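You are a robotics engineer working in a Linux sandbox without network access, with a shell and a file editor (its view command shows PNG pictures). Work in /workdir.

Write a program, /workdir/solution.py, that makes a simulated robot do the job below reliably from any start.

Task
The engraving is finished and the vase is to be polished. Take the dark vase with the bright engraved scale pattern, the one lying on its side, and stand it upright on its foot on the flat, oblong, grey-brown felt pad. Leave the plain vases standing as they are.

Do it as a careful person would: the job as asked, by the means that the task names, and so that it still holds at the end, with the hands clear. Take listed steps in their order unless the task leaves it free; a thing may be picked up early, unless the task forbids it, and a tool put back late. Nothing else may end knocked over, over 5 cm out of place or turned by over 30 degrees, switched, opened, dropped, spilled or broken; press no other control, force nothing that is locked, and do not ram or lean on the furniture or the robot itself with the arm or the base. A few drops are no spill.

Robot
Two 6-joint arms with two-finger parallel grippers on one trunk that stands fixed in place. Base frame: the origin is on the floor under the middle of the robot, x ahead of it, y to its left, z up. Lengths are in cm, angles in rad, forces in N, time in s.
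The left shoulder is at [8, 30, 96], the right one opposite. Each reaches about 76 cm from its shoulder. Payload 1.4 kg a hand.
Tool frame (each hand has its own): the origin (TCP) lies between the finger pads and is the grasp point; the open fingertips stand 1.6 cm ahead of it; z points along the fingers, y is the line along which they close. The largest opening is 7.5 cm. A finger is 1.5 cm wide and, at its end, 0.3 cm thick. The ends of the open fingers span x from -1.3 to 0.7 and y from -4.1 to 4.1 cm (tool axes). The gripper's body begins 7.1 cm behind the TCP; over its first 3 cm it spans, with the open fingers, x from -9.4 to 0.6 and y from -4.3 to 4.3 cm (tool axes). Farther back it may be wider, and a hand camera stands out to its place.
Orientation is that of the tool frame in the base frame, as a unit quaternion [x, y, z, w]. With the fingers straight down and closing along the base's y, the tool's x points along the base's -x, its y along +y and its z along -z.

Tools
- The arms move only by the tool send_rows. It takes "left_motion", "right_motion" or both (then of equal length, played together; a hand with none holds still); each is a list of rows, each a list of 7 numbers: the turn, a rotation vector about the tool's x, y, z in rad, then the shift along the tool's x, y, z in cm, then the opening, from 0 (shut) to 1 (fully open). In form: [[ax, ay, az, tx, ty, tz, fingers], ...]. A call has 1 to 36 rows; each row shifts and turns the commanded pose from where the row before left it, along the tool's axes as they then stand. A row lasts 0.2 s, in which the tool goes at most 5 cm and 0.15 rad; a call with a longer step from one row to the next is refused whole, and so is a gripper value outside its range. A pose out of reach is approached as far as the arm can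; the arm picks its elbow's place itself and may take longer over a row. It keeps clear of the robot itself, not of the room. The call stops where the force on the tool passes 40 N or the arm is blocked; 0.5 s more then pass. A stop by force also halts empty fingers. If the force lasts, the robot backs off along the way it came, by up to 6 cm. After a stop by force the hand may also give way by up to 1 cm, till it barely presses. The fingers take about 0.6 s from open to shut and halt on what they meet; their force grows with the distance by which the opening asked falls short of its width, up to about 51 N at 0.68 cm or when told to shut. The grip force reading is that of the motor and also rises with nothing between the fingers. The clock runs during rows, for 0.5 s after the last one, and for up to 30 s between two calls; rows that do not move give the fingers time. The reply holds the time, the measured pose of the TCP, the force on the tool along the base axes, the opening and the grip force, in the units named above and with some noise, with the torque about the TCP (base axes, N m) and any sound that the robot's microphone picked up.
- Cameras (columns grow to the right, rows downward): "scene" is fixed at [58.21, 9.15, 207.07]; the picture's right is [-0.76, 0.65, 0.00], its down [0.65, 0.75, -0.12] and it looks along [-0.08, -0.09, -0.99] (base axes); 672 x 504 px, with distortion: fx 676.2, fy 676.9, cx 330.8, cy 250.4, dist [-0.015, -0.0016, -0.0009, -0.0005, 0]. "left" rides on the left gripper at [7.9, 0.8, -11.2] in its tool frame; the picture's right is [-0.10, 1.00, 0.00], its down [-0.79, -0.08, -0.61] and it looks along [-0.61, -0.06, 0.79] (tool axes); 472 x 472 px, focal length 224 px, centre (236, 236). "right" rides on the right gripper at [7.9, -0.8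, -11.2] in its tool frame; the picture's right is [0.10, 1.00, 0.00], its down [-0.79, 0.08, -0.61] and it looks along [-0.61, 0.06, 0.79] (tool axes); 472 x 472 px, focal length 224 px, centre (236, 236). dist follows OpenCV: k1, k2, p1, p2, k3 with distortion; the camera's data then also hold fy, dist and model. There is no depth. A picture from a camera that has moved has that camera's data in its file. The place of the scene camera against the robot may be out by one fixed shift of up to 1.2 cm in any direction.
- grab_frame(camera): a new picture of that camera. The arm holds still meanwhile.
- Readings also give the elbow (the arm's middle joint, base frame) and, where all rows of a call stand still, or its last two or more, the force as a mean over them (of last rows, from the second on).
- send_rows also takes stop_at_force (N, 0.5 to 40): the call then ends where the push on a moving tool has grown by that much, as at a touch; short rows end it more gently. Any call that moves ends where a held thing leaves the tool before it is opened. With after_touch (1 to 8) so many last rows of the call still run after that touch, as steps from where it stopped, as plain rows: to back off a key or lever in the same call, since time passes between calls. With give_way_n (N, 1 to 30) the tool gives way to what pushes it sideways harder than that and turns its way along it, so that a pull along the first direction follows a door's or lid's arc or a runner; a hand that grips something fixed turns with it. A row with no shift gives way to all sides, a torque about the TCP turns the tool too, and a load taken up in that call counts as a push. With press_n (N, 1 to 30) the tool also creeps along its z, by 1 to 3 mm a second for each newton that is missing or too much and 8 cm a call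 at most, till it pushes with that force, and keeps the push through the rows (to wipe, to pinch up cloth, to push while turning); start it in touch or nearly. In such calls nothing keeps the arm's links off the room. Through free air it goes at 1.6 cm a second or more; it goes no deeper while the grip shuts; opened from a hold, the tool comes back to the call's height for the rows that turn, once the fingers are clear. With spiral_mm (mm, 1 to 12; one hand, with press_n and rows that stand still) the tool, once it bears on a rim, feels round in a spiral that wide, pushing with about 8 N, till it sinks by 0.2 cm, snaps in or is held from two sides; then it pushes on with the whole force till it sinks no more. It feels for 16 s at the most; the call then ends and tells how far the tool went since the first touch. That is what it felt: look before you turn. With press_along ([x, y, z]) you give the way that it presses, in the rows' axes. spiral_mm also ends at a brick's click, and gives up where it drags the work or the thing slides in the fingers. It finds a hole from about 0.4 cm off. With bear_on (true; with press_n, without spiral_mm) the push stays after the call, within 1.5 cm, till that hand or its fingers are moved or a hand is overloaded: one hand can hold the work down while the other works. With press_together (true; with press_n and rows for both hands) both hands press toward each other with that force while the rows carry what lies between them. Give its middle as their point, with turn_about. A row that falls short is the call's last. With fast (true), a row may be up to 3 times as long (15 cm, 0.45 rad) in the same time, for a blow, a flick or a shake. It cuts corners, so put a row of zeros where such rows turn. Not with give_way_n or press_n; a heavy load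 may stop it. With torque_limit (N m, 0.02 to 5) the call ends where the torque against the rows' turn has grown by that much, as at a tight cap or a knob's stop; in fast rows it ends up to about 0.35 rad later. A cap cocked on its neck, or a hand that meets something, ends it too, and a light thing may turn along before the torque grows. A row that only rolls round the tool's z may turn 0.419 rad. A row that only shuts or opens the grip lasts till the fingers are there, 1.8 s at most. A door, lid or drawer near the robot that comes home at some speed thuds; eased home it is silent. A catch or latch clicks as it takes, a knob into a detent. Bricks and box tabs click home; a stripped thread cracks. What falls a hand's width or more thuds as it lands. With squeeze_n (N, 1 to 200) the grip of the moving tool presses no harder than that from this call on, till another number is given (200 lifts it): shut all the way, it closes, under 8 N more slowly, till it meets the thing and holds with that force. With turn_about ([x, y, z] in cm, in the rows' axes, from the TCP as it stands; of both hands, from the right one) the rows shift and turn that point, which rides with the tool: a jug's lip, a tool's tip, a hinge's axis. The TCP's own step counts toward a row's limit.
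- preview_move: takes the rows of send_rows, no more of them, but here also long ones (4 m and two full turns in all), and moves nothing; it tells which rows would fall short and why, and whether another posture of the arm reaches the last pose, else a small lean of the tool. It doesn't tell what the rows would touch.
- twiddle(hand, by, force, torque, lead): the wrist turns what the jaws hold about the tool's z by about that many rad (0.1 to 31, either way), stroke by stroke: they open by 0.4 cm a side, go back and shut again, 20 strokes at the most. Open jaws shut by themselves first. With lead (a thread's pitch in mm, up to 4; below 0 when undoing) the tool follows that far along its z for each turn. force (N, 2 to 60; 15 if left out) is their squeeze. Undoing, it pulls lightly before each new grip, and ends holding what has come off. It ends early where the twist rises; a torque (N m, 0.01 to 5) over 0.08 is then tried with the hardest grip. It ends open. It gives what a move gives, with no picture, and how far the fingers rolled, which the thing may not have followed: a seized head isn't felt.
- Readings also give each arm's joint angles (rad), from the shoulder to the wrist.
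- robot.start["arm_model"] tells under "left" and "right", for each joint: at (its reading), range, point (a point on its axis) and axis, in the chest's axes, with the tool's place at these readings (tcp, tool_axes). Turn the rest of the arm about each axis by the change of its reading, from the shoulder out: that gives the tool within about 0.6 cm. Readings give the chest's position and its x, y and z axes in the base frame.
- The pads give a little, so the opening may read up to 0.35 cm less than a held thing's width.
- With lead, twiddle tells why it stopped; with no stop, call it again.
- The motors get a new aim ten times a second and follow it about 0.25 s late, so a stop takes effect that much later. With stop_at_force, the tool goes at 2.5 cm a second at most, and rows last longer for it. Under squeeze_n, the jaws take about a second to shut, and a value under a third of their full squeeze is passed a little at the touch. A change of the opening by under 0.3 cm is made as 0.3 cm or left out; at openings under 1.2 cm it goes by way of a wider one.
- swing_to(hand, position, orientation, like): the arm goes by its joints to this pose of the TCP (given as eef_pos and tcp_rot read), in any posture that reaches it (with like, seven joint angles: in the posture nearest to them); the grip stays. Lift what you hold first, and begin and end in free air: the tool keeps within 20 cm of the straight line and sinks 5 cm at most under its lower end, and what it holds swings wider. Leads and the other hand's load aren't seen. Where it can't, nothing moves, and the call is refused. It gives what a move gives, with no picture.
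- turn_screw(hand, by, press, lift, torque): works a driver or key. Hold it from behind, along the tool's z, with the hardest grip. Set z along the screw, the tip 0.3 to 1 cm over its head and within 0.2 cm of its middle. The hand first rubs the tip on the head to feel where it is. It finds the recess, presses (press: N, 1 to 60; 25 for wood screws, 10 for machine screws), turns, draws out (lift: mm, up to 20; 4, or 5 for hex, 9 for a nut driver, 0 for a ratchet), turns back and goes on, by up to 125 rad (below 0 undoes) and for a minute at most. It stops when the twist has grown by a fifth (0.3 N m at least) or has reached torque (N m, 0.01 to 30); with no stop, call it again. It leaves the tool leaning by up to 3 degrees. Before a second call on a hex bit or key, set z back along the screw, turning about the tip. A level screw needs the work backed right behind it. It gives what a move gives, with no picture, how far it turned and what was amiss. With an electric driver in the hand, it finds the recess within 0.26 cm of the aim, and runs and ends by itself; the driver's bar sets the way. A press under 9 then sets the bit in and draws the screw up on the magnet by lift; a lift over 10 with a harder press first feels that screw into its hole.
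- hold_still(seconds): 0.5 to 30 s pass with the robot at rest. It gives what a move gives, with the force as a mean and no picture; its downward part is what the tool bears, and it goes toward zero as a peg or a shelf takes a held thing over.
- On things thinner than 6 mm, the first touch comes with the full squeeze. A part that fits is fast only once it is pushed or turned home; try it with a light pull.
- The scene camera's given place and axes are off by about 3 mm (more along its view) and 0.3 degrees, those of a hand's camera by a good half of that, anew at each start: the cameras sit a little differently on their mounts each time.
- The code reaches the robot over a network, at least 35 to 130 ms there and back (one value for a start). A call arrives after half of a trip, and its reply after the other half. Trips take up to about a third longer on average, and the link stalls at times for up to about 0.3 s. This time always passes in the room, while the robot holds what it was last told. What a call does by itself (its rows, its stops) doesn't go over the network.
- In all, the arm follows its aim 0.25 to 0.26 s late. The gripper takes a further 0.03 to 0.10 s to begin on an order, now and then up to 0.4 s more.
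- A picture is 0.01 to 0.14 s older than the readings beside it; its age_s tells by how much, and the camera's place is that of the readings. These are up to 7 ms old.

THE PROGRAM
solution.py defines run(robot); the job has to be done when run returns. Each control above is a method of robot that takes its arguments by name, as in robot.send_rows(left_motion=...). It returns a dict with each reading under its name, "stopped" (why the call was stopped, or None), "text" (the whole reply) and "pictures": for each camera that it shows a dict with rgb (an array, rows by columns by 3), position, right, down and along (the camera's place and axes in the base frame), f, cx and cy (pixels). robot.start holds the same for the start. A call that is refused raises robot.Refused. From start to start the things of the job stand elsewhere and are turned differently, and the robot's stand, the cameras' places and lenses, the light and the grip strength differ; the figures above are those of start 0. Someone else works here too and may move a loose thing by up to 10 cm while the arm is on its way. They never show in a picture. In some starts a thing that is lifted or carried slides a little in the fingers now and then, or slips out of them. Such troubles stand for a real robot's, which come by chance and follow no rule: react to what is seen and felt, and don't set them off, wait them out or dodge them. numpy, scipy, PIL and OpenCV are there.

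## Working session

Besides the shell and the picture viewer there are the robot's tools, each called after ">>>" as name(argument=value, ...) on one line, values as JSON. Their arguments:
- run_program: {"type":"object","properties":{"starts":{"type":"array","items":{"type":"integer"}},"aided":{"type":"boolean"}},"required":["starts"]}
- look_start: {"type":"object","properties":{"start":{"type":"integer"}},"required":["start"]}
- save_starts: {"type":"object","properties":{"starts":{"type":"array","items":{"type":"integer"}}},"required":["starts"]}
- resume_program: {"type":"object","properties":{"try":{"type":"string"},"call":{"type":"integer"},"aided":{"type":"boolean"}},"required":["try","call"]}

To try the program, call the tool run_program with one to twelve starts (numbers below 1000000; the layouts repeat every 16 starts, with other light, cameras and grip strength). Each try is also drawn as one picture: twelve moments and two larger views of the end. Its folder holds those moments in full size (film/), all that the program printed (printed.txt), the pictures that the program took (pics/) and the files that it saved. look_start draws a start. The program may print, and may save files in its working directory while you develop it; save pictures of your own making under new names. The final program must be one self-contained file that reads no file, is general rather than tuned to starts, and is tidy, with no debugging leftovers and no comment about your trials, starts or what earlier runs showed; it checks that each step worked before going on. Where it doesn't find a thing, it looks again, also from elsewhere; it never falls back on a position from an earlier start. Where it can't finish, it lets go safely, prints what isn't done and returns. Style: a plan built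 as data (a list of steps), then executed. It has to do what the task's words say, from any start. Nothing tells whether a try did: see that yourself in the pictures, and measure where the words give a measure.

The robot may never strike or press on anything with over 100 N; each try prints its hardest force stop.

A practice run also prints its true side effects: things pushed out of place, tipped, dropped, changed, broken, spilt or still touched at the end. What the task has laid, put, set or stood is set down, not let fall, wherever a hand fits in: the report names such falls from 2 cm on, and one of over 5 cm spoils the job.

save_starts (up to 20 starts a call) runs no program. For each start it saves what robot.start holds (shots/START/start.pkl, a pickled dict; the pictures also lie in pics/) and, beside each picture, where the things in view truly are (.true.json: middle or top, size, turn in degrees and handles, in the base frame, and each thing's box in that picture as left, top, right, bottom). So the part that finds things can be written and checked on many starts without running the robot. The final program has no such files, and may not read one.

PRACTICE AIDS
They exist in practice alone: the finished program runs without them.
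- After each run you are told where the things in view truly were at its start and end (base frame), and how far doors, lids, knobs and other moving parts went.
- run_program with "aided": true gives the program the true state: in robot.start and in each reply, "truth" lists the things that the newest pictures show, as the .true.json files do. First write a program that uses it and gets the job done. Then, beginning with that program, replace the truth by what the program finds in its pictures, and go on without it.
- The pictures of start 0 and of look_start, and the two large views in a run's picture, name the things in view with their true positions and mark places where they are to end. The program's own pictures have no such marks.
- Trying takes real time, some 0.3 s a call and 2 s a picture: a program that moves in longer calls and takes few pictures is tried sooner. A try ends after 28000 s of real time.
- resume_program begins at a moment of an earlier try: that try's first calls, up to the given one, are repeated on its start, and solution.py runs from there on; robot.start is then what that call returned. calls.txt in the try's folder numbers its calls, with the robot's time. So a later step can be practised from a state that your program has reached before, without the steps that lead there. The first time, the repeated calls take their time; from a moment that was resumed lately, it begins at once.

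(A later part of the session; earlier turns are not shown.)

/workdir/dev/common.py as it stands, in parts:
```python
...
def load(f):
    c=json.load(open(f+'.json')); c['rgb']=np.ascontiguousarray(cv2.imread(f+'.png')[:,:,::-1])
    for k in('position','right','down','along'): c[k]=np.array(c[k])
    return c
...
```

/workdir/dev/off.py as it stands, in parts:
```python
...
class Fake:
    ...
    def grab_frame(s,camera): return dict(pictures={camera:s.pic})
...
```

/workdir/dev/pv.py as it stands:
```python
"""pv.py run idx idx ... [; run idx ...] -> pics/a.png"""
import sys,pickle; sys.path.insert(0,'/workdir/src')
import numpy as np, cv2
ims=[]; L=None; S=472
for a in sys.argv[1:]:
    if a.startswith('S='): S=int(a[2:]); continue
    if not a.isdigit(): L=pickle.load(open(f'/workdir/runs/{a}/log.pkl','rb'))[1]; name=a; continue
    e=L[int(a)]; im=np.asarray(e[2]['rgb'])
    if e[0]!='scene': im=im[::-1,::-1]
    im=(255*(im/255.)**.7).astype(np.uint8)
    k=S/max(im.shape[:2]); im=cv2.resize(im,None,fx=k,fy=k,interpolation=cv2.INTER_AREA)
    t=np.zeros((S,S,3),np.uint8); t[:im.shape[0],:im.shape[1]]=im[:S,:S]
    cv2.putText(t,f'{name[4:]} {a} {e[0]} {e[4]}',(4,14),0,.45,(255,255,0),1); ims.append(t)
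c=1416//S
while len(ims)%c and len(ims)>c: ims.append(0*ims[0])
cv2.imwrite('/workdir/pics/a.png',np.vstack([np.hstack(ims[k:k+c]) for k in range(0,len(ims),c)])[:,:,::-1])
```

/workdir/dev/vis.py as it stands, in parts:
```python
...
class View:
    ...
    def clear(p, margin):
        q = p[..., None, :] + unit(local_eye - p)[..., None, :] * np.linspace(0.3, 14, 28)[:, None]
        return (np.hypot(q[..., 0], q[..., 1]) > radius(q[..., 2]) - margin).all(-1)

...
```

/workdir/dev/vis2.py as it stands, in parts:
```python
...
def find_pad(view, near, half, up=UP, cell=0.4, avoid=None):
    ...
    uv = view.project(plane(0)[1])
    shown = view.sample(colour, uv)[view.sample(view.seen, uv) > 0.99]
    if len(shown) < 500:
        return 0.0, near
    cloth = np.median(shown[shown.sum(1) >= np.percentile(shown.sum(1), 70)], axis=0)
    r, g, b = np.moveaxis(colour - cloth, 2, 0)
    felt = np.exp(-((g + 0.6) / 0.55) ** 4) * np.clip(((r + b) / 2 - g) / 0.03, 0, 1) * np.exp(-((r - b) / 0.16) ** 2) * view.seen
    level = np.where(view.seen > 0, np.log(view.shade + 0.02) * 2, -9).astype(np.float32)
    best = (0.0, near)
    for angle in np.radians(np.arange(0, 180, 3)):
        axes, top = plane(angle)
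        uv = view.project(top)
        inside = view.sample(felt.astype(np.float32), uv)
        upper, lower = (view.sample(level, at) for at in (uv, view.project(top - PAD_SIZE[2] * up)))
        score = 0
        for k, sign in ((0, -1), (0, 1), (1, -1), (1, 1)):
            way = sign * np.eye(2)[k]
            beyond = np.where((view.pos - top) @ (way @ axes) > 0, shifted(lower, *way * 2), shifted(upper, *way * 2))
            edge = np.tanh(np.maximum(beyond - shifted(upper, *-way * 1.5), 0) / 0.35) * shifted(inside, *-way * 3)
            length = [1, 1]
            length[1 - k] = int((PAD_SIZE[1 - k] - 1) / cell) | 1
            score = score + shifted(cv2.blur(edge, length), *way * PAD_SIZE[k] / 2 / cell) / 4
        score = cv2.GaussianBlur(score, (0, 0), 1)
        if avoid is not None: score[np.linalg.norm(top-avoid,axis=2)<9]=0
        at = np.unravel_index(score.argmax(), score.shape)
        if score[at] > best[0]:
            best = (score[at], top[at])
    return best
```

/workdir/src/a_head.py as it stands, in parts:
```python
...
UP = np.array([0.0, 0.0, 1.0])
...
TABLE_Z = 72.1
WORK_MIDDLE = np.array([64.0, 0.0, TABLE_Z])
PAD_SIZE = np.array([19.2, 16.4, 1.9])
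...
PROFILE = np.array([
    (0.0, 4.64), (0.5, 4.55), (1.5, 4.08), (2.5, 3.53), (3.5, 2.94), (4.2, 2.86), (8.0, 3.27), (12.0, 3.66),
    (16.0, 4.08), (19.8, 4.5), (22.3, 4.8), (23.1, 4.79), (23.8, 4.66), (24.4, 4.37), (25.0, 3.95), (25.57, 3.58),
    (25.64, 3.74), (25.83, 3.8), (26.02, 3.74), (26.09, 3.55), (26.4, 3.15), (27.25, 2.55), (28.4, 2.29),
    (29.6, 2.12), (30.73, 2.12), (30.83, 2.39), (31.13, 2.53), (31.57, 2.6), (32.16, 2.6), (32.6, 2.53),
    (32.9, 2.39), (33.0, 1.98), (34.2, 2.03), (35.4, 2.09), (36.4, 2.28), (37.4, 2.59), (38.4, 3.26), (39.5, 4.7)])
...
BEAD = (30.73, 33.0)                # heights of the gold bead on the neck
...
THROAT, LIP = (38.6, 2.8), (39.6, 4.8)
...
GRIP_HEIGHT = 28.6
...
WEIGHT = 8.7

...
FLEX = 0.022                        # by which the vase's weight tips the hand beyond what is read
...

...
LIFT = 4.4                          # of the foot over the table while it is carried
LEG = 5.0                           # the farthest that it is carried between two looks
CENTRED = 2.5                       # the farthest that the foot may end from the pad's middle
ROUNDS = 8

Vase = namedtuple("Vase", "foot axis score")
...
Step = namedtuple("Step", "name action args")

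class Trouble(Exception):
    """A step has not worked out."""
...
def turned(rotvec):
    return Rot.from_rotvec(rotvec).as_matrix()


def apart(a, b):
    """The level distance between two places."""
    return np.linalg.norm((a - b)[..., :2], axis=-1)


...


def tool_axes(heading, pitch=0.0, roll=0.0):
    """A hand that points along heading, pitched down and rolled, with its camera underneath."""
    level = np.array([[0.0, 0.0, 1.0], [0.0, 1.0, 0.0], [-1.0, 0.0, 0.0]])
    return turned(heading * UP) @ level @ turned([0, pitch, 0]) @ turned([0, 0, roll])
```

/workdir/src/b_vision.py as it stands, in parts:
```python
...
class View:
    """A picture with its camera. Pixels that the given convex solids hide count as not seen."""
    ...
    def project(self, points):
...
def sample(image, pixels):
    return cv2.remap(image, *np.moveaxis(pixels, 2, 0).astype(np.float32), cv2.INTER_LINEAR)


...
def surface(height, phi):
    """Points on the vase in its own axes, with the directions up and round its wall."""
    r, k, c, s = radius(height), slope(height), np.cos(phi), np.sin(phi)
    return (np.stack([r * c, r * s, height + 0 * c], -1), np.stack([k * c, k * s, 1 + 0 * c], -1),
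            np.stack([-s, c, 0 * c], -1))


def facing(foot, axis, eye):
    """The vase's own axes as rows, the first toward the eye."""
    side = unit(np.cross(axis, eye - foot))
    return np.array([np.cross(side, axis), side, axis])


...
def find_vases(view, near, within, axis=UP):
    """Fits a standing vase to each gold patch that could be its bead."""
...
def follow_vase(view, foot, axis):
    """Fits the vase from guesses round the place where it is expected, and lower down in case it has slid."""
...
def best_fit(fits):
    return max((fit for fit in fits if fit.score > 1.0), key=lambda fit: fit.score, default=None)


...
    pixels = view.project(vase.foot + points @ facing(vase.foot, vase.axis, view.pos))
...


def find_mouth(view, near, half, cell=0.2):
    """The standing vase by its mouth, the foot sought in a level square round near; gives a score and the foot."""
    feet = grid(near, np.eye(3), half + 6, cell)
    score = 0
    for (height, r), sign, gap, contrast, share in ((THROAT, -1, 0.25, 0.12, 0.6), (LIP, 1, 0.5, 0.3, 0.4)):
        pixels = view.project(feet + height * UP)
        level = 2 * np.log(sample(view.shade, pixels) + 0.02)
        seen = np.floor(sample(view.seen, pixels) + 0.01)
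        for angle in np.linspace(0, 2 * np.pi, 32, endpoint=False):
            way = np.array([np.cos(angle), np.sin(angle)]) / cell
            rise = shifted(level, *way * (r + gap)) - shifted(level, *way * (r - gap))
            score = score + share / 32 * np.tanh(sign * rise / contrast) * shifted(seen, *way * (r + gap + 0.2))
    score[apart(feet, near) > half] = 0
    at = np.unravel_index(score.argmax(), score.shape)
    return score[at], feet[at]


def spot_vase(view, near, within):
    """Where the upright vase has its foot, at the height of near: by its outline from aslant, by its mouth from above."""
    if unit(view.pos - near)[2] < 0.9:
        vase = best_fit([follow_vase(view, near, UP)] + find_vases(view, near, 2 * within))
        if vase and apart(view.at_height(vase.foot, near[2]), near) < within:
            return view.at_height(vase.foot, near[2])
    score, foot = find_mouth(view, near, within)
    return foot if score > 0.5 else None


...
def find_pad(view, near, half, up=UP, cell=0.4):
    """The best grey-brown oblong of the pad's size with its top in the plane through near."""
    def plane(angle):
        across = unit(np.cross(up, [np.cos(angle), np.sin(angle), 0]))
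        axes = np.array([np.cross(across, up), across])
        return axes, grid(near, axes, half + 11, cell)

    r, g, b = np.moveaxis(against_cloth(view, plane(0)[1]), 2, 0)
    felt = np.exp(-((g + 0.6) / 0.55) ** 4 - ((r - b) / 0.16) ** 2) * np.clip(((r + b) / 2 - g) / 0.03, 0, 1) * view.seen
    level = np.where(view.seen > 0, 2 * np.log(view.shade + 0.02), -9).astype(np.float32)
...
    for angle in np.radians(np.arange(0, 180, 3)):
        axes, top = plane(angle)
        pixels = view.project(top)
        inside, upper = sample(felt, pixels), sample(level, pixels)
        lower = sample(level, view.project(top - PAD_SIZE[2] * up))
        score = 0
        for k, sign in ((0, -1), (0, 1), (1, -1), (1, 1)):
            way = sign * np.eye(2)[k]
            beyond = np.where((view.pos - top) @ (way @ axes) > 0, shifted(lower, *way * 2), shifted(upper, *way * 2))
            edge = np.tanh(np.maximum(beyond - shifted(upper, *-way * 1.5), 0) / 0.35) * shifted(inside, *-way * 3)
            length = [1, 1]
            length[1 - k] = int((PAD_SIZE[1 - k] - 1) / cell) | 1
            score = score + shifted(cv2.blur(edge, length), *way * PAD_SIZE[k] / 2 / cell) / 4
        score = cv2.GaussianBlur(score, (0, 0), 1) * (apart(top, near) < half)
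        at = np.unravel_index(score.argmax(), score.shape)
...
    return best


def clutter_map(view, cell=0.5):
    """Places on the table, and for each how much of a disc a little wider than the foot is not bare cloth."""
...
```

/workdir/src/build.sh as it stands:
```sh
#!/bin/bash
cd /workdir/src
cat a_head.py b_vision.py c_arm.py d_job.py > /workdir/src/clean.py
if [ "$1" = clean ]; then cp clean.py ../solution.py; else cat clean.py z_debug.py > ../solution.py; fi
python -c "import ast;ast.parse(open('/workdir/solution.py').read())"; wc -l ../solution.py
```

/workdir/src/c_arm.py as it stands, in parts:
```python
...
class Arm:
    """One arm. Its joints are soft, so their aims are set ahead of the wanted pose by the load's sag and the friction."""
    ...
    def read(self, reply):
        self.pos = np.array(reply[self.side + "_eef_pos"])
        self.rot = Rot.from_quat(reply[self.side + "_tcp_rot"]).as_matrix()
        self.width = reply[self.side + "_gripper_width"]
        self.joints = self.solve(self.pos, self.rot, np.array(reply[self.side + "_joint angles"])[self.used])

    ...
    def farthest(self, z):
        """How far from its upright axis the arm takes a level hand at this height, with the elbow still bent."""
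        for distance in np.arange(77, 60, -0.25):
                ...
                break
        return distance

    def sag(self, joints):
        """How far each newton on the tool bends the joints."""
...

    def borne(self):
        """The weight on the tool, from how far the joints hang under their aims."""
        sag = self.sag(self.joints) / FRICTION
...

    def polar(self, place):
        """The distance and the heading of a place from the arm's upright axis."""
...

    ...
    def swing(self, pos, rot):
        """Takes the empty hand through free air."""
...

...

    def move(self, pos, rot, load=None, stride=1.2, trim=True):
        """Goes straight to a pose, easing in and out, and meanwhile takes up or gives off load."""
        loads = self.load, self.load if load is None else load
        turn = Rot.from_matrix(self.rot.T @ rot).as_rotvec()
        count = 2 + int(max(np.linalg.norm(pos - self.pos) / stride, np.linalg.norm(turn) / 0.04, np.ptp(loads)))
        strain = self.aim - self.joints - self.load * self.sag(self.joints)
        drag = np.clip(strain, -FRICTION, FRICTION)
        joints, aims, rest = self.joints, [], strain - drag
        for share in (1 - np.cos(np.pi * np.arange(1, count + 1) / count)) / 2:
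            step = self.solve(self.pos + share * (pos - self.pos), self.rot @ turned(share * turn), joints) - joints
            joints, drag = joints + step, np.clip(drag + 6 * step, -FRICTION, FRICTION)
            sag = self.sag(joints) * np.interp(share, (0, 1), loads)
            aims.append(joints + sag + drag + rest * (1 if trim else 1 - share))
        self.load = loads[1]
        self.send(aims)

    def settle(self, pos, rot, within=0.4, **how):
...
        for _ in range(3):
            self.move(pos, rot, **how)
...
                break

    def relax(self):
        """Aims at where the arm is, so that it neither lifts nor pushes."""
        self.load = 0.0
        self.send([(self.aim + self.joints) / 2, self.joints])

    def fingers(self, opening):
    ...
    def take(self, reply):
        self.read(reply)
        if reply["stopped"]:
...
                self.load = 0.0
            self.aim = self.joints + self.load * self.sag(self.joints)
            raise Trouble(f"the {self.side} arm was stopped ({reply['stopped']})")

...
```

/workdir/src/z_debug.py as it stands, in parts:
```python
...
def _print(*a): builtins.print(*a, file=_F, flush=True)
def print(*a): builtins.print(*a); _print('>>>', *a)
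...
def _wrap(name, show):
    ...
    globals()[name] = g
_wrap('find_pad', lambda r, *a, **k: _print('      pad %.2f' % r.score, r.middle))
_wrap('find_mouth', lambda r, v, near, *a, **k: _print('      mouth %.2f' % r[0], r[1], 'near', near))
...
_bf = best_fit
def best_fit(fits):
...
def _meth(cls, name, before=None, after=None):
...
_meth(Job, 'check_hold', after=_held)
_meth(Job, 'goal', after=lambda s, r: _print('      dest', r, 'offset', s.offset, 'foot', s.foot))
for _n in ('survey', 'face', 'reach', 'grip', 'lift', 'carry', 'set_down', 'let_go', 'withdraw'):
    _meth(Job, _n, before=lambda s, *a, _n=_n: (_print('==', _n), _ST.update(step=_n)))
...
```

```bash
cd /workdir/src
python - <<'EOF'
def sub(a,b):
    global s
    assert s.count(a)==1,(s.count(a),a); s=s.replace(a,b)
def between(a,b,new):
    global s
    s=s[:s.index(a)]+new+s[s.index(b):]
s=open('a_head.py').read()
sub("ENGRAVING = (17.0, 20.5)            # heights at which the scales go all the way round","ENGRAVING = (14.4, 21.1)            # heights at which scales show from every side")
sub('Step = namedtuple','Pad = namedtuple("Pad", "middle axes score")\nStep = namedtuple')
sub("ROUNDS = 4","ROUNDS = 8")
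sub('''def tool_axes(''','''def beside(pad, place):
    """How far a place lies outside the pad's outline; below 0 within it."""
    over = np.abs((place - pad.middle) @ pad.axes.T) - PAD_SIZE[:2] / 2
    return np.linalg.norm(np.maximum(over, 0), axis=-1) + np.minimum(over.max(-1), 0)


def tool_axes(''')
open('a_head.py','w').write(s)

s=open('b_vision.py').read()
between("def engraving(","def find_mouth(",'''def engraved(view, vase):
    """Whether light and dark alternate closely up the vase's belly; a plain vase shows only upright streaks."""
    points = surface(*np.meshgrid(np.arange(*ENGRAVING, 0.2), np.linspace(-1, 1, 41)))[0]
    pixels = view.project(vase.foot + points @ facing(vase.foot, vase.axis, view.pos))
    level = np.where(sample(view.seen, pixels) > 0.99, np.log(sample(view.shade, pixels) + 0.05), np.nan)
    ripple = np.abs(2 * level[:, 3:-3] - level[:, :-6] - level[:, 6:])
    return np.isfinite(ripple).mean() > 0.3 and np.nanmean(ripple) > 0.048


''')
sub("[2] < 0.85:","[2] < 0.9:")
sub('''in the plane through near; gives a score and its middle."""''','''in the plane through near."""''')
sub("    best = (0.0, near)\n","    best = Pad(near, plane(0)[0], 0.0)\n")
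sub("""        if score[at] > best[0]:
            best = (score[at], top[at])""","""        if score[at] > best.score:
            best = Pad(top[at], axes, score[at])""")
open('b_vision.py','w').write(s)

s=open('c_arm.py').read()
between("    def settle(","    def relax(",'''    def settle(self, pos, rot, within=0.4, **how):
        """Moves, and makes up for what the arm falls short, unless something shifts between the fingers."""
        width = self.width
        for _ in range(3):
            self.move(pos, rot, **how)
            if np.linalg.norm(self.pos - pos) < within or abs(self.width - width) > 0.15:
                break

''')
sub("""            self.aim = self.joints + self.load * self.sag(self.joints)
            raise""","""            if reply[self.side + "_wrist_force"][2] > -WEIGHT / 2:
                self.load = 0.0
            self.aim = self.joints + self.load * self.sag(self.joints)
            raise""")
open('c_arm.py','w').write(s)
EOF
cat > d_job.py <<'EOF'
# ---------------------------------------------------------------------------------------------- the job

class Job:
    """The steps, and what is known between them.

    The arms' readings are off by centimetres. So foot, pad and goal are kept as the scene camera sees
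    them, the vase in hand by the working arm's readings, and offset leads from the one to the other.
    """

    def __init__(self, robot):
        self.robot = robot
        self.arms = [Arm(robot, side) for side in ("left", "right")]
        self.trusted_reach = REACH
        self.foot = self.pad = self.clutter = None
        self.arm = None         # the arm that is at work near the vase
        self.vase = None        # the vase as that hand last saw it
        self.held = None        # the same in the tool's axes, while it is gripped
        self.plumb = None       # turns the vase's axis, as the hand sees it, to agree with the readings
        self.ground = None      # the table's height by the readings
        self.offset = None      # distance and heading by the readings, less those by the scene camera

    def scene(self):
        return View(self.robot.grab_frame(camera="scene")["pictures"]["scene"])

    # Finding and planning.

    def survey(self):
        """Finds the engraved vase and the pad, with the arms turned another way each time that one is missed."""
        missing = "no engraved vase is seen standing"
        for outward in (0.0, 0.5, -0.25, 1.0):
            for arm in self.arms:
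                arm.park(arm.polar(WORK_MIDDLE)[1] + outward * np.sign(arm.base[1]))
            sightings = []
            for view in [arm.look() for arm in self.arms]:
                vase = best_fit(fit for fit in find_vases(view, WORK_MIDDLE, 45) if engraved(view, fit))
                sightings += [(view, vase)] if vase else []
            if sightings:
                missing = "the felt pad is not seen"
                sightings.sort(key=lambda sighting: -sighting[1].score)
                if self.locate_by_scene(sightings[0][1]) or any(self.locate_by_hand(*s) for s in sightings):
                    return
        raise Trouble(missing)

    def locate_by_scene(self, vase):
        view = self.scene()
        self.clutter = clutter_map(view)
        self.pad = find_pad(view, WORK_MIDDLE + PAD_SIZE[2] * UP, 36)
        self.foot = spot_vase(view, np.r_[vase.foot[:2], TABLE_Z], 10)
        if self.foot is not None and beside(self.pad, self.foot) < FOOT_RADIUS / 2:
            self.foot = spot_vase(view, np.r_[self.foot[:2], self.pad.middle[2]], 5)
        return self.pad.score > 0.33 and self.foot is not None

    def locate_by_hand(self, view, vase):
        level_with_foot = WORK_MIDDLE + UP * ((vase.foot - WORK_MIDDLE) @ vase.axis) / vase.axis[2]
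        pad, z = find_pad(view, level_with_foot + PAD_SIZE[2] * UP, 36, vase.axis), TABLE_Z
        if beside(pad, vase.foot) < FOOT_RADIUS / 2:
            pad, z = find_pad(view, level_with_foot, 36, vase.axis), TABLE_Z + PAD_SIZE[2]
        self.pad = pad._replace(middle=np.r_[pad.middle[:2], TABLE_Z + PAD_SIZE[2]])
        self.foot = np.r_[vase.foot[:2], z]
        return pad.score > 0.33

    def done(self):
        return apart(self.foot, self.pad.middle) < CENTRED

    def plan(self):
        """The steps that take the vase to the pad, or as far toward it as one arm can."""
        able = [arm for arm in self.arms if apart(self.foot, arm.base) < self.trusted_reach]
        if able:
            arm = min(able, key=lambda a: max(apart(self.foot, a.base), apart(self.pad.middle, a.base)))
        else:
            arm = min(self.arms, key=lambda a: apart(self.foot, a.base))
        return [
            Step("face the vase", self.face, (arm,)),
            Step("reach round the neck", self.reach, ()),
            Step("grip the neck", self.grip, ()),
            Step("lift the vase", self.lift, ()),
            Step("carry the vase", self.carry, ()),
        ] + self.way_out(True)

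    def way_out(self, holding):
        """The steps that leave the vase standing and the hand clear."""
        steps = [
            Step("set the vase down", self.set_down, ()),
            Step("let go", self.let_go, ()),
            Step("draw the hand back", self.withdraw, ()),
        ]
        return steps if holding else steps[1:]

    # Taking hold.

    def before_neck(self, back):
        """The pose that is so far short of the neck, on a curve that rises and looks down as it leads away."""
        neck = self.vase.foot + GRIP_HEIGHT * self.vase.axis
        heading = self.arm.polar(neck)[1]
        rot = tool_axes(heading, min(0.028 * back, 0.5), -np.arcsin(self.vase.axis @ tool_axes(heading)[:, 1]))
        return neck - back * rot[:, 2], rot

    def sight(self):
        """Looks for the vase with the working hand's camera, where it last was and round about."""
        for _ in range(2):
            view = self.arm.look()
            vase = best_fit([follow_vase(view, self.vase.foot, self.vase.axis),
                             *find_vases(view, self.vase.foot, 18, self.vase.axis)])
            if vase:
                self.vase = vase
                return True
        return False

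    def face(self, arm):
        for other in self.arms:
            if other is not arm:
                other.park(0.0)
        self.arm, self.vase = arm, Vase(self.foot, UP, 0.0)
        arm.swing(*self.before_neck(27))

    def reach(self):
        """Closes in by short moves, each aimed by a new picture, and draws back if the neck is not straight ahead."""
        arm = self.arm
        for _ in range(16):
            if not self.sight():
                raise Trouble("the vase is lost from sight")
            neck = self.vase.foot + GRIP_HEIGHT * self.vase.axis
            low, aside, ahead = (neck - arm.pos) @ arm.rot
            if max(abs(low), abs(ahead)) < 0.5 and abs(aside) < 0.35:
                return
            if ahead < 14 and apart(neck, arm.base) > arm.farthest(neck[2] + LIFT) + 1.5:
                self.trusted_reach -= 3
                raise Trouble(f"it is too far for the {arm.side} arm")
            if ahead < 7 and (abs(aside) > 1.0 or abs(low) > 2.0):
                arm.settle(arm.pos - (9 - ahead) * arm.rot[:, 2], arm.rot)
            elif abs(aside) > 2.5 and ahead < 20:
                arm.settle(*self.before_neck(ahead))
            else:
                back = max([0] + [stage for stage in (4.5, 8, 12, 18) if stage < ahead - 1.5])
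                arm.settle(*self.before_neck(back), within=0.3 + 0.05 * back)
        raise Trouble("the hand does not come to rest round it")

    def grip(self):
        arm = self.arm
        arm.fingers(0.0)
        self.check_hold()
        if not self.well_held():
            raise Trouble("it is not well between the fingers")
        self.plumb = turned(np.cross(self.held.axis, UP @ arm.rot))
        self.ground = self.sole()[2] - (self.foot[2] - TABLE_Z)
        self.offset = np.zeros(2)
        self.watch()

    # Holding.

    def check_hold(self):
        """Feels that the neck is between the fingers, and sees how it sits there now."""
        arm = self.arm
        if not NECK_WIDTHS[0] < arm.width < NECK_WIDTHS[1]:
            raise Trouble("the fingers do not hold the neck")
        if self.held:
            self.vase = Vase(arm.pos + arm.rot @ self.held.foot, arm.rot @ self.held.axis, 0.0)
        self.sight()
        self.held = Vase((self.vase.foot - arm.pos) @ arm.rot, self.vase.axis @ arm.rot, self.vase.score)

    def well_held(self):
        """Whether the pads are on the middle of the neck and have not slid over the bead."""
        foot, axis, _ = self.held
        return -foot @ axis < BEAD[1] - 0.5 and np.linalg.norm(np.cross(foot, axis)) < 1.4

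    def hanging(self, load):
        """The held vase's foot and axis in the tool's axes as they are read under this load."""
        foot, axis, _ = self.held
        height, true_axis = -foot @ axis, turned([0, FLEX * load / WEIGHT, 0]) @ self.plumb @ axis
        return foot + height * (axis - true_axis), true_axis

    def sole(self):
        """Where the held vase has its foot, by the readings."""
        return self.arm.pos + self.arm.rot @ self.hanging(self.arm.load)[0]

    def tilt(self):
        return np.linalg.norm(np.cross(self.arm.rot @ self.hanging(self.arm.load)[1], UP))

    def holding(self, place, load=WEIGHT):
        """The pose that has the vase upright with its foot at the place."""
        foot, axis = self.hanging(load)
        level = tool_axes(self.arm.polar(place)[1])
        rot = level @ turned(np.cross(axis, UP @ level))
        return place - rot @ foot, rot

    def by_scene(self, place):
        return self.arm.place(*self.arm.polar(place) - self.offset, place[2] - self.ground + TABLE_Z)

    def watch(self):
        """Sees with the scene camera where the pad and the held vase are now."""
        view, sole = self.scene(), self.sole()
        pad = find_pad(view, self.pad.middle, 13)
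        if pad.score > 0.2:
            self.pad = pad
        foot = spot_vase(view, self.by_scene(sole), 5)
        if foot is not None:
            self.offset = self.arm.polar(sole) - self.arm.polar(foot)
        self.foot = self.by_scene(sole)

    # Lifting and carrying.

    def lift(self):
        arm = self.arm
        arm.move(arm.pos, arm.rot, load=WEIGHT - 1, trim=False)
        self.keep_up()
        if arm.borne() < WEIGHT / 2:
            raise Trouble("the arm does not bear it")

    def keep_up(self):
        """Brings the vase upright to carrying height, anew whenever it has slid or swivelled in the fingers."""
        for _ in range(5):
            sole = self.sole()
            if not self.well_held() and beside(self.pad, self.by_scene(sole)) > FOOT_RADIUS + 1.5:
                raise Trouble("it has slipped and needs a new grip")
            if sole[2] > self.ground + LIFT - 0.7 and self.tilt() < 0.05:
                return
            self.arm.settle(*self.holding(np.r_[sole[:2], self.ground + LIFT]), load=WEIGHT, stride=0.6)
            self.check_hold()
        if self.sole()[2] < self.ground + PAD_SIZE[2] + 1:
            raise Trouble("it does not come up")

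    def goal(self):
        """The pad's middle if the working arm reaches it, else bare cloth that the other arm reaches too."""
        arm, other = sorted(self.arms, key=lambda a: a is not self.arm)
        reach = arm.farthest(self.ground + LIFT + arm.pos[2] - self.sole()[2]) - self.offset[0]
        distance, heading = arm.polar(self.pad.middle)
        if distance < reach + (1.0 if beside(self.pad, self.foot) > FOOT_RADIUS + 3 else 6.0):
            return arm.place(min(distance, reach), heading, self.pad.middle[2])
        places, clutter = self.clutter
        free = (apart(places, arm.base) < reach - 1) & (apart(places, other.base) < self.trusted_reach - 2)
        free &= (beside(self.pad, places) > FOOT_RADIUS + 4) & (clutter < 0.3)
        if not free.any():
            raise Trouble("the pad is out of reach, and there is no free place to change hands")
        cost = clutter + 0.004 * apart(places, self.pad.middle) + 0.005 * apart(places, self.foot)
        return places[free][cost[free].argmin()]

    def carry(self):
        """Goes in short legs, low over the table, and checks the hold and the goal after each."""
        arm = self.arm
        for _ in range(24):
            sole = self.sole()
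            way = arm.place(*arm.polar(self.goal()) + self.offset, sole[2]) - sole
            if np.linalg.norm(way) < 0.8:
                return
            stop = sole + way / np.ceil(np.linalg.norm(way) / LEG)
            arm.settle(*self.holding(np.r_[stop[:2], self.ground + LIFT]), within=0.6)
            self.check_hold()
            self.keep_up()
            self.watch()
        raise Trouble("it does not arrive")

    # Putting down.

    def set_down(self):
        """Lowers the vase till it sinks no more, and only then gives off its weight."""
        arm, place, stalls = self.arm, self.sole(), 0
        for _ in range(10):
            place[2] = self.sole()[2] - 1.0
            arm.move(*self.holding(place, arm.load), stride=0.4)
            stalls = stalls + 1 if self.sole()[2] > place[2] + 0.6 else 0
            if stalls == 2:
                break
        place[2] = self.sole()[2]
        arm.move(*self.holding(place, 0.0), load=0.0, trim=False)
        if abs(arm.borne()) > 2.5:
            raise Trouble("it does not stand by itself")

    def let_go(self):
        arm, self.held = self.arm, None
        arm.relax()
        for opening in (min(1.0, (arm.width + 0.5) / FULL_OPENING), 1.0):
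            arm.fingers(opening)
        if arm.width < FULL_OPENING - 0.5:
            raise Trouble("the fingers do not open")

    def withdraw(self):
        arm = self.arm
        arm.move(arm.pos - 8 * arm.rot[:, 2] + UP, arm.rot @ turned([0, 0.12, 0]), stride=0.8)
        distance, heading = arm.polar(arm.pos)
        arm.move(arm.place(max(distance - 12, 25), heading, 114), tool_axes(heading, 0.5), stride=2.5)
        self.arm = None

    def recovery(self):
        """After trouble: the steps that get the working hand safely away."""
        if not self.arm:
            return []
        return self.way_out(self.held and self.arm.load > 0 and self.arm.width > NECK_WIDTHS[0])


def execute(robot, plan, keep_going=False):
    """Runs the steps in turn; tells whether all of them worked."""
    worked = True
    for step in plan:
        try:
            step.action(*step.args)
        except (Trouble, robot.Refused) as trouble:
            print(f"Could not {step.name}: {trouble}.")
            worked = False
            if not keep_going:
                break
    return worked


def run(robot):
    job = Job(robot)
    look = [Step("find the vase and the pad", job.survey, ())]
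    for rounds_left in range(ROUNDS, -1, -1):
        if not execute(robot, look):
            break
        if job.done():
            print("The engraved vase stands upright on the felt pad.")
            return
        if rounds_left and not execute(robot, job.plan()):
            execute(robot, job.recovery(), keep_going=True)
    print("Not done: the engraved vase is not seen standing on the middle of the felt pad.")
EOF
python - <<'EOF'
def sub(a,b):
    global s
    assert s.count(a)==1,(s.count(a),a); s=s.replace(a,b)
s=open('a_head.py').read()
sub("GRIP_HEIGHT = 28.6\n","FOOT_RADIUS = PROFILE[0, 1]\nGRIP_HEIGHT = 28.6\nNECK_WIDTHS = (3.5, 6.2)\n")
sub("REACH = 73.0                        # of a level, loaded hand from its arm's upright axis","REACH = 71.5                        # from an arm's upright axis, with room for the readings' errors\nFULL_OPENING = 7.5")
open('a_head.py','w').write(s)
s=open('c_arm.py').read()
sub('''    def move(self''','''    def park(self, heading):
        """Draws the hand in and up, to where its camera overlooks the table."""
        self.swing(self.place(25, heading, 120), tool_axes(heading, 0.7))

    def move(self''')
open('c_arm.py','w').write(s)
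s=open('z_debug.py').read()
sub("_print('      pad %.2f' % r[0], r[1])","_print('      pad %.2f' % r.score, r.middle)")
sub("_meth(Job, 'destination'","_meth(Job, 'goal'")
sub(", 'withdraw', 'make_safe'",", 'withdraw'")
sub("_bf = best_fit","_wrap('spot_vase', lambda r, *a, **k: _print('      spot', r))\n_bf = best_fit")
open('z_debug.py','w').write(s)
EOF
./build.sh; python -m pyflakes clean.py 2>/dev/null | head; awk 'length>120' clean.py | wc -l
```

```text
910 ../solution.py
4
```

>>> run_program(starts=[7,16,38,8,10,12], aided=true)

```text
start 7: the program ran to its end; ended at 98 s after 65 calls; force stops 0; side effects: none; picture: runs/014_start7/film.png
truly, at the start (base frame, cm): engraved vase middle [69.0, 8.7, 92.3], turned 126.0 degrees; felt pad middle [65.1, -14.8, 73.1]; earphone case middle [78.3, 25.3, 73.2], turned -162.0 degrees; earphone case lid middle [79.2, 22.8, 73.7], turned to 28.0 degrees (shut 0.0, open 100.0)
truly, at the end (base frame, cm): engraved vase middle [65.4, -14.4, 94.2], turned 113.0 degrees; felt pad middle [65.1, -14.8, 73.1]
truly, parts that move: earphone case lid turns from 0 (shut) to 100 (open) degrees: 28 at the start, 28 to 28 on the way, 28 at the end
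The engraved vase stands upright on the felt pad.

start 16: the program ran to its end; ended at 157 s after 97 calls; force stops 0; side effects: none; picture: runs/014_start16/film.png
truly, at the start (base frame, cm): engraved vase middle [59.8, 16.4, 92.3], turned -58.0 degrees; felt pad middle [65.1, -14.8, 73.1]; earphone case middle [78.3, 25.3, 73.2], turned -162.0 degrees; earphone case lid middle [79.2, 22.8, 73.7], turned to 28.0 degrees (shut 0.0, open 100.0)
truly, at the end (base frame, cm): engraved vase middle [66.8, -14.6, 94.2], turned -85.0 degrees; felt pad middle [65.0, -14.8, 73.1]
truly, parts that move: earphone case lid turns from 0 (shut) to 100 (open) degrees: 28 at the start, 28 to 28 on the way, 28 at the end
Could not lift the vase: it has slipped and needs a new grip.
The engraved vase stands upright on the felt pad.

start 38: the program ran to its end; ended at 88 s after 56 calls; force stops 0; side effects: none; picture: runs/014_start38/film.png
truly, at the start (base frame, cm): engraved vase middle [61.4, 5.6, 92.3], turned -105.0 degrees; felt pad middle [65.1, -14.8, 73.1]; earphone case middle [78.3, 25.3, 73.2], turned -162.0 degrees; earphone case lid middle [79.2, 22.8, 73.7], turned to 28.0 degrees (shut 0.0, open 100.0)
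truly, at the end (base frame, cm): engraved vase middle [65.8, -14.2, 94.2], turned -125.0 degrees; felt pad middle [65.1, -14.8, 73.1]
truly, parts that move: earphone case lid turns from 0 (shut) to 100 (open) degrees: 28 at the start, 28 to 28 on the way, 28 at the end
The engraved vase stands upright on the felt pad.

start 8: the program ran to its end; ended at 155 s after 101 calls; force stops 0; side effects: none; picture: runs/014_start8/film.png
truly, at the start (base frame, cm): engraved vase middle [63.8, 10.3, 92.3], turned 47.0 degrees; felt pad middle [70.1, -14.8, 73.1]; earphone case ring middle [80.1, 24.9, 72.9], turned to -0.0 degrees (shut 0.0, open 75.0)
truly, at the end (base frame, cm): engraved vase middle [70.6, -14.8, 94.2], turned 27.0 degrees; felt pad middle [70.1, -14.8, 73.1]
truly, parts that move: earphone case ring turns from 0 (shut) to 75 (open) degrees: -0 at the start, -0 to -0 on the way, -0 at the end; earphone case lid turns from 0 (shut) to 100 (open) degrees: 28 at the start, 28 to 28 on the way, 28 at the end
Could not lift the vase: it has slipped and needs a new grip.
The engraved vase stands upright on the felt pad.

start 10: the program ran to its end; ended at 103 s after 70 calls; force stops 0; side effects: none; picture: runs/014_start10/film.png
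truly, at the start (base frame, cm): engraved vase middle [66.7, 21.9, 92.3], turned -87.0 degrees; felt pad middle [65.1, -14.8, 73.1]; earphone case middle [78.3, 25.4, 73.2], turned -162.0 degrees; earphone case lid middle [79.2, 22.8, 73.7], turned to 28.0 degrees (shut 0.0, open 100.0)
truly, at the end (base frame, cm): engraved vase middle [65.4, -15.3, 94.2], turned -116.0 degrees; felt pad middle [65.1, -14.8, 73.1]
truly, parts that move: earphone case lid turns from 0 (shut) to 100 (open) degrees: 28 at the start, 28 to 28 on the way, 28 at the end
The engraved vase stands upright on the felt pad.

start 12: the program ran to its end; ended at 145 s after 92 calls; force stops 0; side effects: none; picture: runs/014_start12/film.png
truly, at the start (base frame, cm): engraved vase middle [57.2, 19.9, 92.3], turned 79.0 degrees; felt pad middle [65.1, -9.8, 73.1]; earphone case ring middle [75.1, 29.9, 72.9], turned to -0.0 degrees (shut 0.0, open 75.0); earphone case middle [78.3, 30.3, 73.2], turned -162.0 degrees; earphone case lid middle [79.2, 27.8, 73.7], turned to 28.0 degrees (shut 0.0, open 100.0)
truly, at the end (base frame, cm): engraved vase middle [64.2, -9.6, 94.2], turned 54.0 degrees; felt pad middle [65.1, -9.8, 73.1]
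truly, parts that move: earphone case ring turns from 0 (shut) to 75 (open) degrees: -0 at the start, -0 to -0 on the way, -0 at the end; earphone case lid turns from 0 (shut) to 100 (open) degrees: 28 at the start, 28 to 28 on the way, 28 at the end
Could not lift the vase: it has slipped and needs a new grip.
The engraved vase stands upright on the felt pad.
```

```bash
cd /workdir; python dev/summ.py '014_*'; for s in 8 12 16; do echo "## $s"; sed -n '/== lift/,/== survey/p' runs/014_start$s/debug.txt | awk '/== survey/{n++; if(n==1){getline;getline;getline; print; exit}} {print}' | cut -c1-175 | sed 's/  */ /g'; done
```

```text
014_start7 OK grips 1 off 0.5 z 3.2-4.0 tilt 8 min fit 1.21 pad 0.30 mouth 0.74 none 0 cpu 27.6 t 97.0 
014_start8 OK grips 2 off 0.5 z 3.0-3.7 tilt 1 min fit 1.37 pad 0.11 mouth 0.68 none 0 cpu 40.1 t 152.9 slid 28.2>34.5 @lift; >>> Could not lift the vase: it has slipped and needs a new grip.
014_start10 OK grips 1 off 0.6 z 2.4-4.3 tilt 3 min fit 1.19 pad 0.20 mouth 0.59 none 0 cpu 30.5 t 100.8 
014_start12 OK grips 2 off 0.9 z 3.7-4.6 tilt 4 min fit 1.15 pad 0.27 mouth 0.67 none 0 cpu 37.6 t 143.4 slid 28.6>33.8 @lift; >>> Could not lift the vase: it has slipped and needs a new grip.
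014_start16 OK grips 2 off 1.8 z 3.8-4.3 tilt 1 min fit 1.28 pad 0.49 mouth 0.00 none 0 cpu 48.0 t 155.5 slid 28.5>31.1 @lift; slid 31.1>35.3 @lift; >>> Could not lift the vase: it has slipped and needs a new grip.
014_start38 OK grips 1 off 0.9 z 3.9-4.2 tilt 1 min fit 1.38 pad 0.41 mouth 0.51 none 0 cpu 26.1 t 85.3 
## 8
== lift
 t38.6 r to [ 62.23 10.54 104.18] r 69.3 err [0.01 0.01 0.6 ] rot [ 0.1 -0.7 -0.3] strain [ 2 4 1 13 -5 7] load 7.7 borne 7.2 w 4.99 elb 1.26/1.26
 t41.6 r to [ 62.15 10.3 108.57] r 69.1 err [-0.12 -0.14 2.66] rot [-0.2 -3. 0.2] strain [-1 11 9 27 1 3] load 8.7 borne 7.6 w 4.55 elb 1.17/1.17
 pic 12 right TRUE [63.4, 10.4, 92.8] tilt 3 z 72.2 pad [70.1, -14.8, 73.1]
 fit ('1.50', array([62.66, 10.73, 76.73]), array([0. , 0.01, 1. ])) [1.5 1.48 0.69]
 held h 34.50 neck [0.09 0.28 1.05] axis [0.31 4.77]
>>> Could not lift the vase: it has slipped and needs a new grip.
== set_down
 t46.3 r to [ 58. 7.84 110.42] r 64.3 err [-0.04 -0.01 0.49] rot [-0. -0.7 0.1] strain [ 3 -8 12 12 5 -5] load 8.7 borne 8.2 w 4.52 elb 1.59/1.59
 t47.9 r to [ 58. 7.84 109.92] r 64.3 err [-0.11 -0.07 0.82] rot [-0. -1.2 0.1] strain [ 3 20 12 4 6 -6] load 8.7 borne 8.3 w 4.52 elb 1.60/1.60
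 t49.5 r to [ 58. 7.84 109.77] r 64.3 err [-0.1 -0.05 0.86] rot [ 0.1 -1.3 -0. ] strain [ 2 27 13 25 3 -6] load 8.7 borne 7.4 w 4.52 elb 1.60/1.60
 t52.2 r to [ 57.98 7.83 110.68] r 64.3 err [ 0.06 -0.05 -0.4 ] rot [0.2 0.1 0.2] strain [ -2 -17 -15 20 -8 -7] load 0.0 borne -0.4 w 4.52 elb 1.58/1.58
== let_go
 fingers 0.67 5.02 [ 58.07 7.73 110.22]
 fingers 1.00 7.49 [ 58.05 7.77 110.2 ]
== withdraw
 t59.7 r to [ 51.71 3.13 109.72] r 56.4 err [ 0.06 -0.06 -0.26] rot [ 0.2 0.4 -0.3] strain [ -2 -15 7 7 1 1] load 0.0 borne -0.2 w 7.49 elb 1.92/1.92
 t65.3 r to [ 42.04 -3.96 114. ] r 44.5 err [-0.15 -0.18 0.13] rot [ 0.1 -0.2 0.3] strain [ -1 3 -16 12 -2 0] load 0.0 borne -0.2 w 7.49 elb 1.57/1.57
 t102.7 r to [ 60.06 9.02 108.58] r 66.7 err [ 0.17 0.03 -0.66] rot [-0.1 0.2 0. ] strain [ -1 -22 -12 25 -1 4] load 8.7 borne 8.2 w 4.94 elb 1.36/1.36
## 12
== lift
 t32.4 l to [ 57.7 19.95 100.99] r 52.7 err [0.05 0.04 0.32] rot [ 0. -0.6 -0.1] strain [-1 9 -4 0 -2 -5] load 7.7 borne 7.7 w 5.00 elb 2.22/2.23
 t35.3 l to [ 57.48 19.99 105.4 ] r 52.4 err [ 0.02 -0.13 2.2 ] rot [ 0.2 -3.5 0. ] strain [ 1 8 3 42 -1 -4] load 8.7 borne 7.1 w 4.55 elb 2.16/2.16
 pic 11 left TRUE [55.6, 20.4, 92.9] tilt 5 z 72.4 pad [65.1, -9.8, 73.1]
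 fit ('1.18', array([58.83, 20.71, 73.81]), array([-0.05, -0.01, 1. ])) [1.18 0.5 0.46]
 held h 33.82 neck [-0.02 0.28 -0.49] axis [-0.66 2.05]
>>> Could not lift the vase: it has slipped and needs a new grip.
== set_down
 t39.0 l to [ 58.71 19.9 106.61] r 53.7 err [-0.05 0.08 0.66] rot [-0.3 -0.7 0.1] strain [-4 22 -5 42 -2 6] load 8.7 borne 7.1 w 4.55 elb 2.10/2.10
 t40.7 l to [ 58.71 19.9 106.27] r 53.7 err [0.16 0.05 0.99] rot [-0.2 -1.6 -0.2] strain [-3 26 18 36 -6 2] load 8.7 borne 7.0 w 4.55 elb 2.10/2.10
 t43.5 l to [ 58.71 19.9 107.25] r 53.7 err [ 0.04 -0.16 -0.33] rot [0.2 0.1 0. ] strain [ 0 -19 -11 18 -4 -3] load 0.0 borne -0.4 w 4.59 elb 2.08/2.08
== let_go
 fingers 0.68 5.07 [ 58.77 19.81 106.88]
 fingers 1.00 7.47 [ 58.77 19.82 106.88]
== withdraw
 t51.5 l to [ 50.91 21.31 107.7 ] r 45.7 err [ 0.02 -0.02 0.02] rot [-0. -0.3 -0.2] strain [ 3 -13 4 20 3 0] load 0.0 borne -0.7 w 7.47 elb 2.27/2.27
 t56.4 l to [ 39.15 23.57 114. ] r 33.8 err [-0.29 0.12 -0.03] rot [ 0. 0.4 -0.1] strain [ 0 -7 -7 6 -1 1] load 0.0 borne -0.1 w 7.47 elb 1.85/1.85
 t91.7 l to [ 58.09 19.77 105.93] r 53.1 err [-0.02 -0.05 0.09] rot [ 0.1 -0.4 -0.2] strain [ 2 -12 -11 21 5 -7] load 8.7 borne 8.2 w 4.88 elb 2.14/2.14
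## 16
== lift
 t33.3 r to [ 60.39 16.38 101.05] r 71.5 err [ 0.05 -0.02 0.46] rot [ 0.1 -0.8 -0. ] strain [ 0 15 -6 1 0 -3] load 7.7 borne 7.6 w 4.92 elb 1.15/1.15
 t36.2 r to [ 60.31 16.24 105.45] r 71.3 err [ 0.12 0.01 -0.55] rot [-0.1 0.2 0.4] strain [ -1 -18 -11 19 0 -7] load 8.7 borne 8.3 w 5.48 elb 1.09/1.08
 pic 11 right TRUE [60.0, 16.3, 93.0] tilt 3 z 72.4 pad [65.1, -14.8, 73.1]
 fit ('1.56', array([59.18, 15.65, 73.79]), array([0.05, 0.03, 1. ])) [1.56 1.52 0.8 ]
 held h 31.14 neck [0.05 0.01 0.6 ] axis [1.61 4.75]
 t39.9 r to [ 59.55 14.63 108.09] r 69.7 err [-0.02 0.17 0.8 ] rot [-0.1 -1.2 -0.4] strain [ -6 -18 16 10 0 9] load 8.7 borne 8.3 w 4.59 elb 1.19/1.19
 pic 12 right TRUE [58.5, 15.8, 92.7] tilt 5 z 72.0 pad [65.1, -14.8, 73.1]
 fit ('1.44', array([56.55, 16.26, 73.74]), array([ 0.12, -0.01, 0.99])) [1.44 1.44 0.63]
 held h 35.27 neck [0.29 0.09 1.61] axis [-1.73 10.37]
>>> Could not lift the vase: it has slipped and needs a new grip.
== set_down
 t43.9 r to [ 56.33 14.42 107.92] r 67.1 err [ 0.19 -0.27 0.41] rot [ 0.1 -0.7 0.3] strain [ 6 -15 16 0 0 -6] load 8.7 borne 8.6 w 4.59 elb 1.45/1.45
 t45.5 r to [ 56.33 14.42 107.35] r 67.1 err [-0.01 -0.09 0.85] rot [ 0.2 -0.9 -0. ] strain [ 6 18 20 -7 2 -6] load 8.7 borne 8.5 w 4.59 elb 1.46/1.46
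 t47.1 r to [ 56.33 14.42 107.23] r 67.1 err [-0.15 -0.01 0.91] rot [ 0.1 -1.5 -0.1] strain [ 3 26 18 11 -9 -3] load 8.7 borne 7.9 w 4.59 elb 1.47/1.47
 t49.9 r to [ 56.33 14.41 108.23] r 67.1 err [ 0.25 -0.02 -0.39] rot [ 0.2 -0.2 0. ] strain [ -1 -25 -6 24 -6 3] load 0.0 borne -0.5 w 4.59 elb 1.43/1.43
== let_go
 fingers 0.68 5.07 [ 56.57 14.4 107.8 ]
 fingers 1.00 7.47 [ 56.57 14.41 107.81]
== withdraw
 t57.3 r to [ 50.62 9.2 107.58] r 59.4 err [ 0.04 0.03 -0.15] rot [-0.2 0.1 0. ] strain [ 2 -16 8 13 2 2] load 0.0 borne -0.5 w 7.47 elb 1.81/1.81
 t62.9 r to [ 41.64 1.31 114. ] r 47.4 err [-0.11 -0.1 0.24] rot [-0.1 -0. -0.3] strain [ 3 -5 -2 4 5 2] load 0.0 borne -0.1 w 7.47 elb 1.43/1.44
 t97.7 r to [ 57.37 15.24 105.46] r 68.5 err [ 0.06 0. -0.52] rot [-0.2 0.1 -0.1] strain [ 2 -17 -15 23 0 -2] load 8.7 borne 8.2 w 4.92 elb 1.32/1.32
```

```bash
cd /workdir; for r in 014_start8 014_start7 014_start10; do echo "### $r"; sed -n '/== grip/,/== let_go/p' runs/$r/debug.txt | grep -E "TRUE|held|fit" | grep -v scene | awk '/TRUE/{t=$2" "$5$6" tilt "$9" z "$11} /fit/{f=$2} /held/{print t, f, $0}' | sed 's/  */ /g'; done; sed -n '/== reach/,/== grip/p' runs/014_start8/debug.txt | grep -E "fit" | head -8;  python dev/pv.py 014_start8 10 12 13
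```

```text
### 014_start8
10 [63.7,10.4, tilt 0 z 72.1 ('1.46', held h 28.23 neck [-0.03 0.18 0.3 ] axis [ 1.01 -6.01]
12 [63.4,10.4, tilt 3 z 72.2 ('1.50', held h 34.50 neck [0.09 0.28 1.05] axis [0.31 4.77]
23 [61.6,9.4, tilt 0 z 72.1 ('1.37', held h 28.61 neck [-0.01 0.2 0.12] axis [ 0.64 -4.63]
25 [61.6,9.2, tilt 0 z 75.4 ('1.37', held h 28.33 neck [-0.05 0.19 0.49] axis [ 0.71 -5.59]
26 [63.6,4.7, tilt 0 z 75.8 ('1.48', held h 28.54 neck [-0.02 0.19 0.2 ] axis [ 0.25 -4.51]
28 [65.0,0.8, tilt 1 z 75.6 ('1.46', held h 28.34 neck [-0.04 0.22 0.4 ] axis [-0.35 -6.08]
30 [66.8,-2.6, tilt 1 z 75.1 ('1.61', held h 28.61 neck [-0.01 0.2 0.16] axis [ 0.18 -4.38]
32 [67.6,-7.1, tilt 0 z 75.3 ('1.56', held h 28.59 neck [-0.01 0.17 0.18] axis [ 0.2 -4.3]
34 [68.9,-11.1, tilt 1 z 75.4 ('1.73', held h 28.52 neck [-0.01 0.19 0.2 ] axis [ 0.22 -4.22]
36 [70.8,-14.9, tilt 1 z 75.7 ('1.45', held h 28.70 neck [-0.01 0.21 0.1 ] axis [-0.11 -4.41]
### 014_start7
9 [69.0,8.6, tilt 0 z 72.1 ('1.36', held h 28.44 neck [-0. -0.37 -0.09] axis [-0.25 1.9 ]
11 [68.8,8.6, tilt 1 z 75.2 ('1.25', held h 28.71 neck [-0.01 -0.41 -0.17] axis [-0.28 3.17]
12 [67.7,4.0, tilt 1 z 76.1 ('1.26', held h 28.09 neck [-0.01 -0.37 0.32] axis [1.62 0.89]
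13 [68.3,3.1, tilt 2 z 75.3 ('1.23', held h 28.76 neck [-0.01 -0.37 -0.16] axis [-0.14 3.08]
15 [66.2,-0.2, tilt 8 z 75.4 ('1.44', held h 29.08 neck [-0.03 -0.34 -0.14] axis [-0.26 11.24]
16 [63.8,0.8, tilt 1 z 75.6 ('1.38', held h 29.02 neck [-0.02 -0.33 -0.08] axis [ 0.24 10.87]
18 [64.0,-3.2, tilt 2 z 75.6 ('1.34', held h 29.16 neck [-0.03 -0.35 -0.14] axis [-0.3 11.3]
20 [64.5,-6.7, tilt 1 z 76.1 ('1.28', held h 29.02 neck [-0.02 -0.35 -0.12] axis [ 0.08 11.01]
22 [64.9,-10.9, tilt 2 z 75.5 ('1.30', held h 29.13 neck [-0.02 -0.4 -0.1 ] axis [-0.07 11.14]
24 [65.2,-14.3, tilt 1 z 75.8 ('1.21', held h 28.79 neck [ 0. -0.4 0.03] axis [ 0.76 10.84]
### 014_start10
9 [66.7,21.9, tilt 0 z 72.1 ('1.43', held h 28.58 neck [-0. -0.05 -0.03] axis [0.75 2.7 ]
11 [66.7,21.9, tilt 1 z 75.6 ('1.43', held h 28.57 neck [-0. -0.03 -0.03] axis [0.66 2.58]
12 [66.4,17.2, tilt 1 z 76.4 ('1.31', held h 28.52 neck [-0. -0.09 0. ] axis [0.76 2.28]
14 [66.5,12.1, tilt 0 z 76.1 ('1.29', held h 28.41 neck [ 0. -0. 0.09] axis [0.27 1.69]
16 [66.5,7.8, tilt 0 z 76.0 ('1.40', held h 28.58 neck [-0. -0.09 -0.04] axis [0.71 2.39]
18 [65.9,2.7, tilt 0 z 76.0 ('1.29', held h 28.45 neck [-0. -0.05 0. ] axis [0.65 3.14]
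20 [65.1,-1.9, tilt 2 z 75.8 ('1.28', held h 28.45 neck [-0. -0.04 -0.01] axis [0.65 3.12]
22 [65.1,-6.7, tilt 1 z 75.6 ('1.19', held h 28.45 neck [-0. -0.12 0.02] axis [0.95 2.05]
24 [65.4,-11.3, tilt 1 z 75.6 ('1.34', held h 28.26 neck [ 0. -0.06 0.15] axis [2.6 1.42]
26 [64.9,-15.7, tilt 2 z 75.3 ('1.31', held h 28.29 neck [ 0. -0.08 0.2 ] axis [2.56 1.57]
28 [65.3,-15.0, tilt 3 z 74.5 ('1.28', held h 28.48 neck [ 0. 0.02 -0.01] axis [1.88 2.16]
29 [65.3,-14.7, tilt 1 z 75.2 ('1.21', held h 28.29 neck [ 0. -0.08 0.19] axis [2.5 1.47]
      fit ('1.68', array([65.12, 13.87, 77.12]), array([-0.04, -0.04,  1.  ])) [1.68 0.72 0.71]
      fit ('1.65', array([65.49, 14.18, 76.45]), array([-0.07, -0.07,  1.  ])) [1.65 1.65 0.63]
      fit ('1.49', array([64.57, 12.43, 76.  ]), array([-0.03, -0.02,  1.  ])) [1.49 1.48 0.53]
      fit ('1.48', array([64.72, 12.48, 76.05]), array([-0.05, -0.04,  1.  ])) [1.48 1.48 0.51]
      fit ('1.65', array([64.83, 13.08, 76.13]), array([-0.08, -0.07,  0.99])) [1.65 1.63 0.48]
      fit ('1.54', array([64.39, 12.01, 75.66]), array([-0.08, -0.05,  1.  ])) [1.54 0.86 0.54]
      fit ('1.51', array([64.26, 11.71, 75.75]), array([-0.07, -0.04,  1.  ])) [1.51 1.49 0.57]
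      fit ('1.75', array([62.93, 12.86, 77.24]), array([-0.04, -0.04,  1.  ])) [1.75 0.77 0.74]
```

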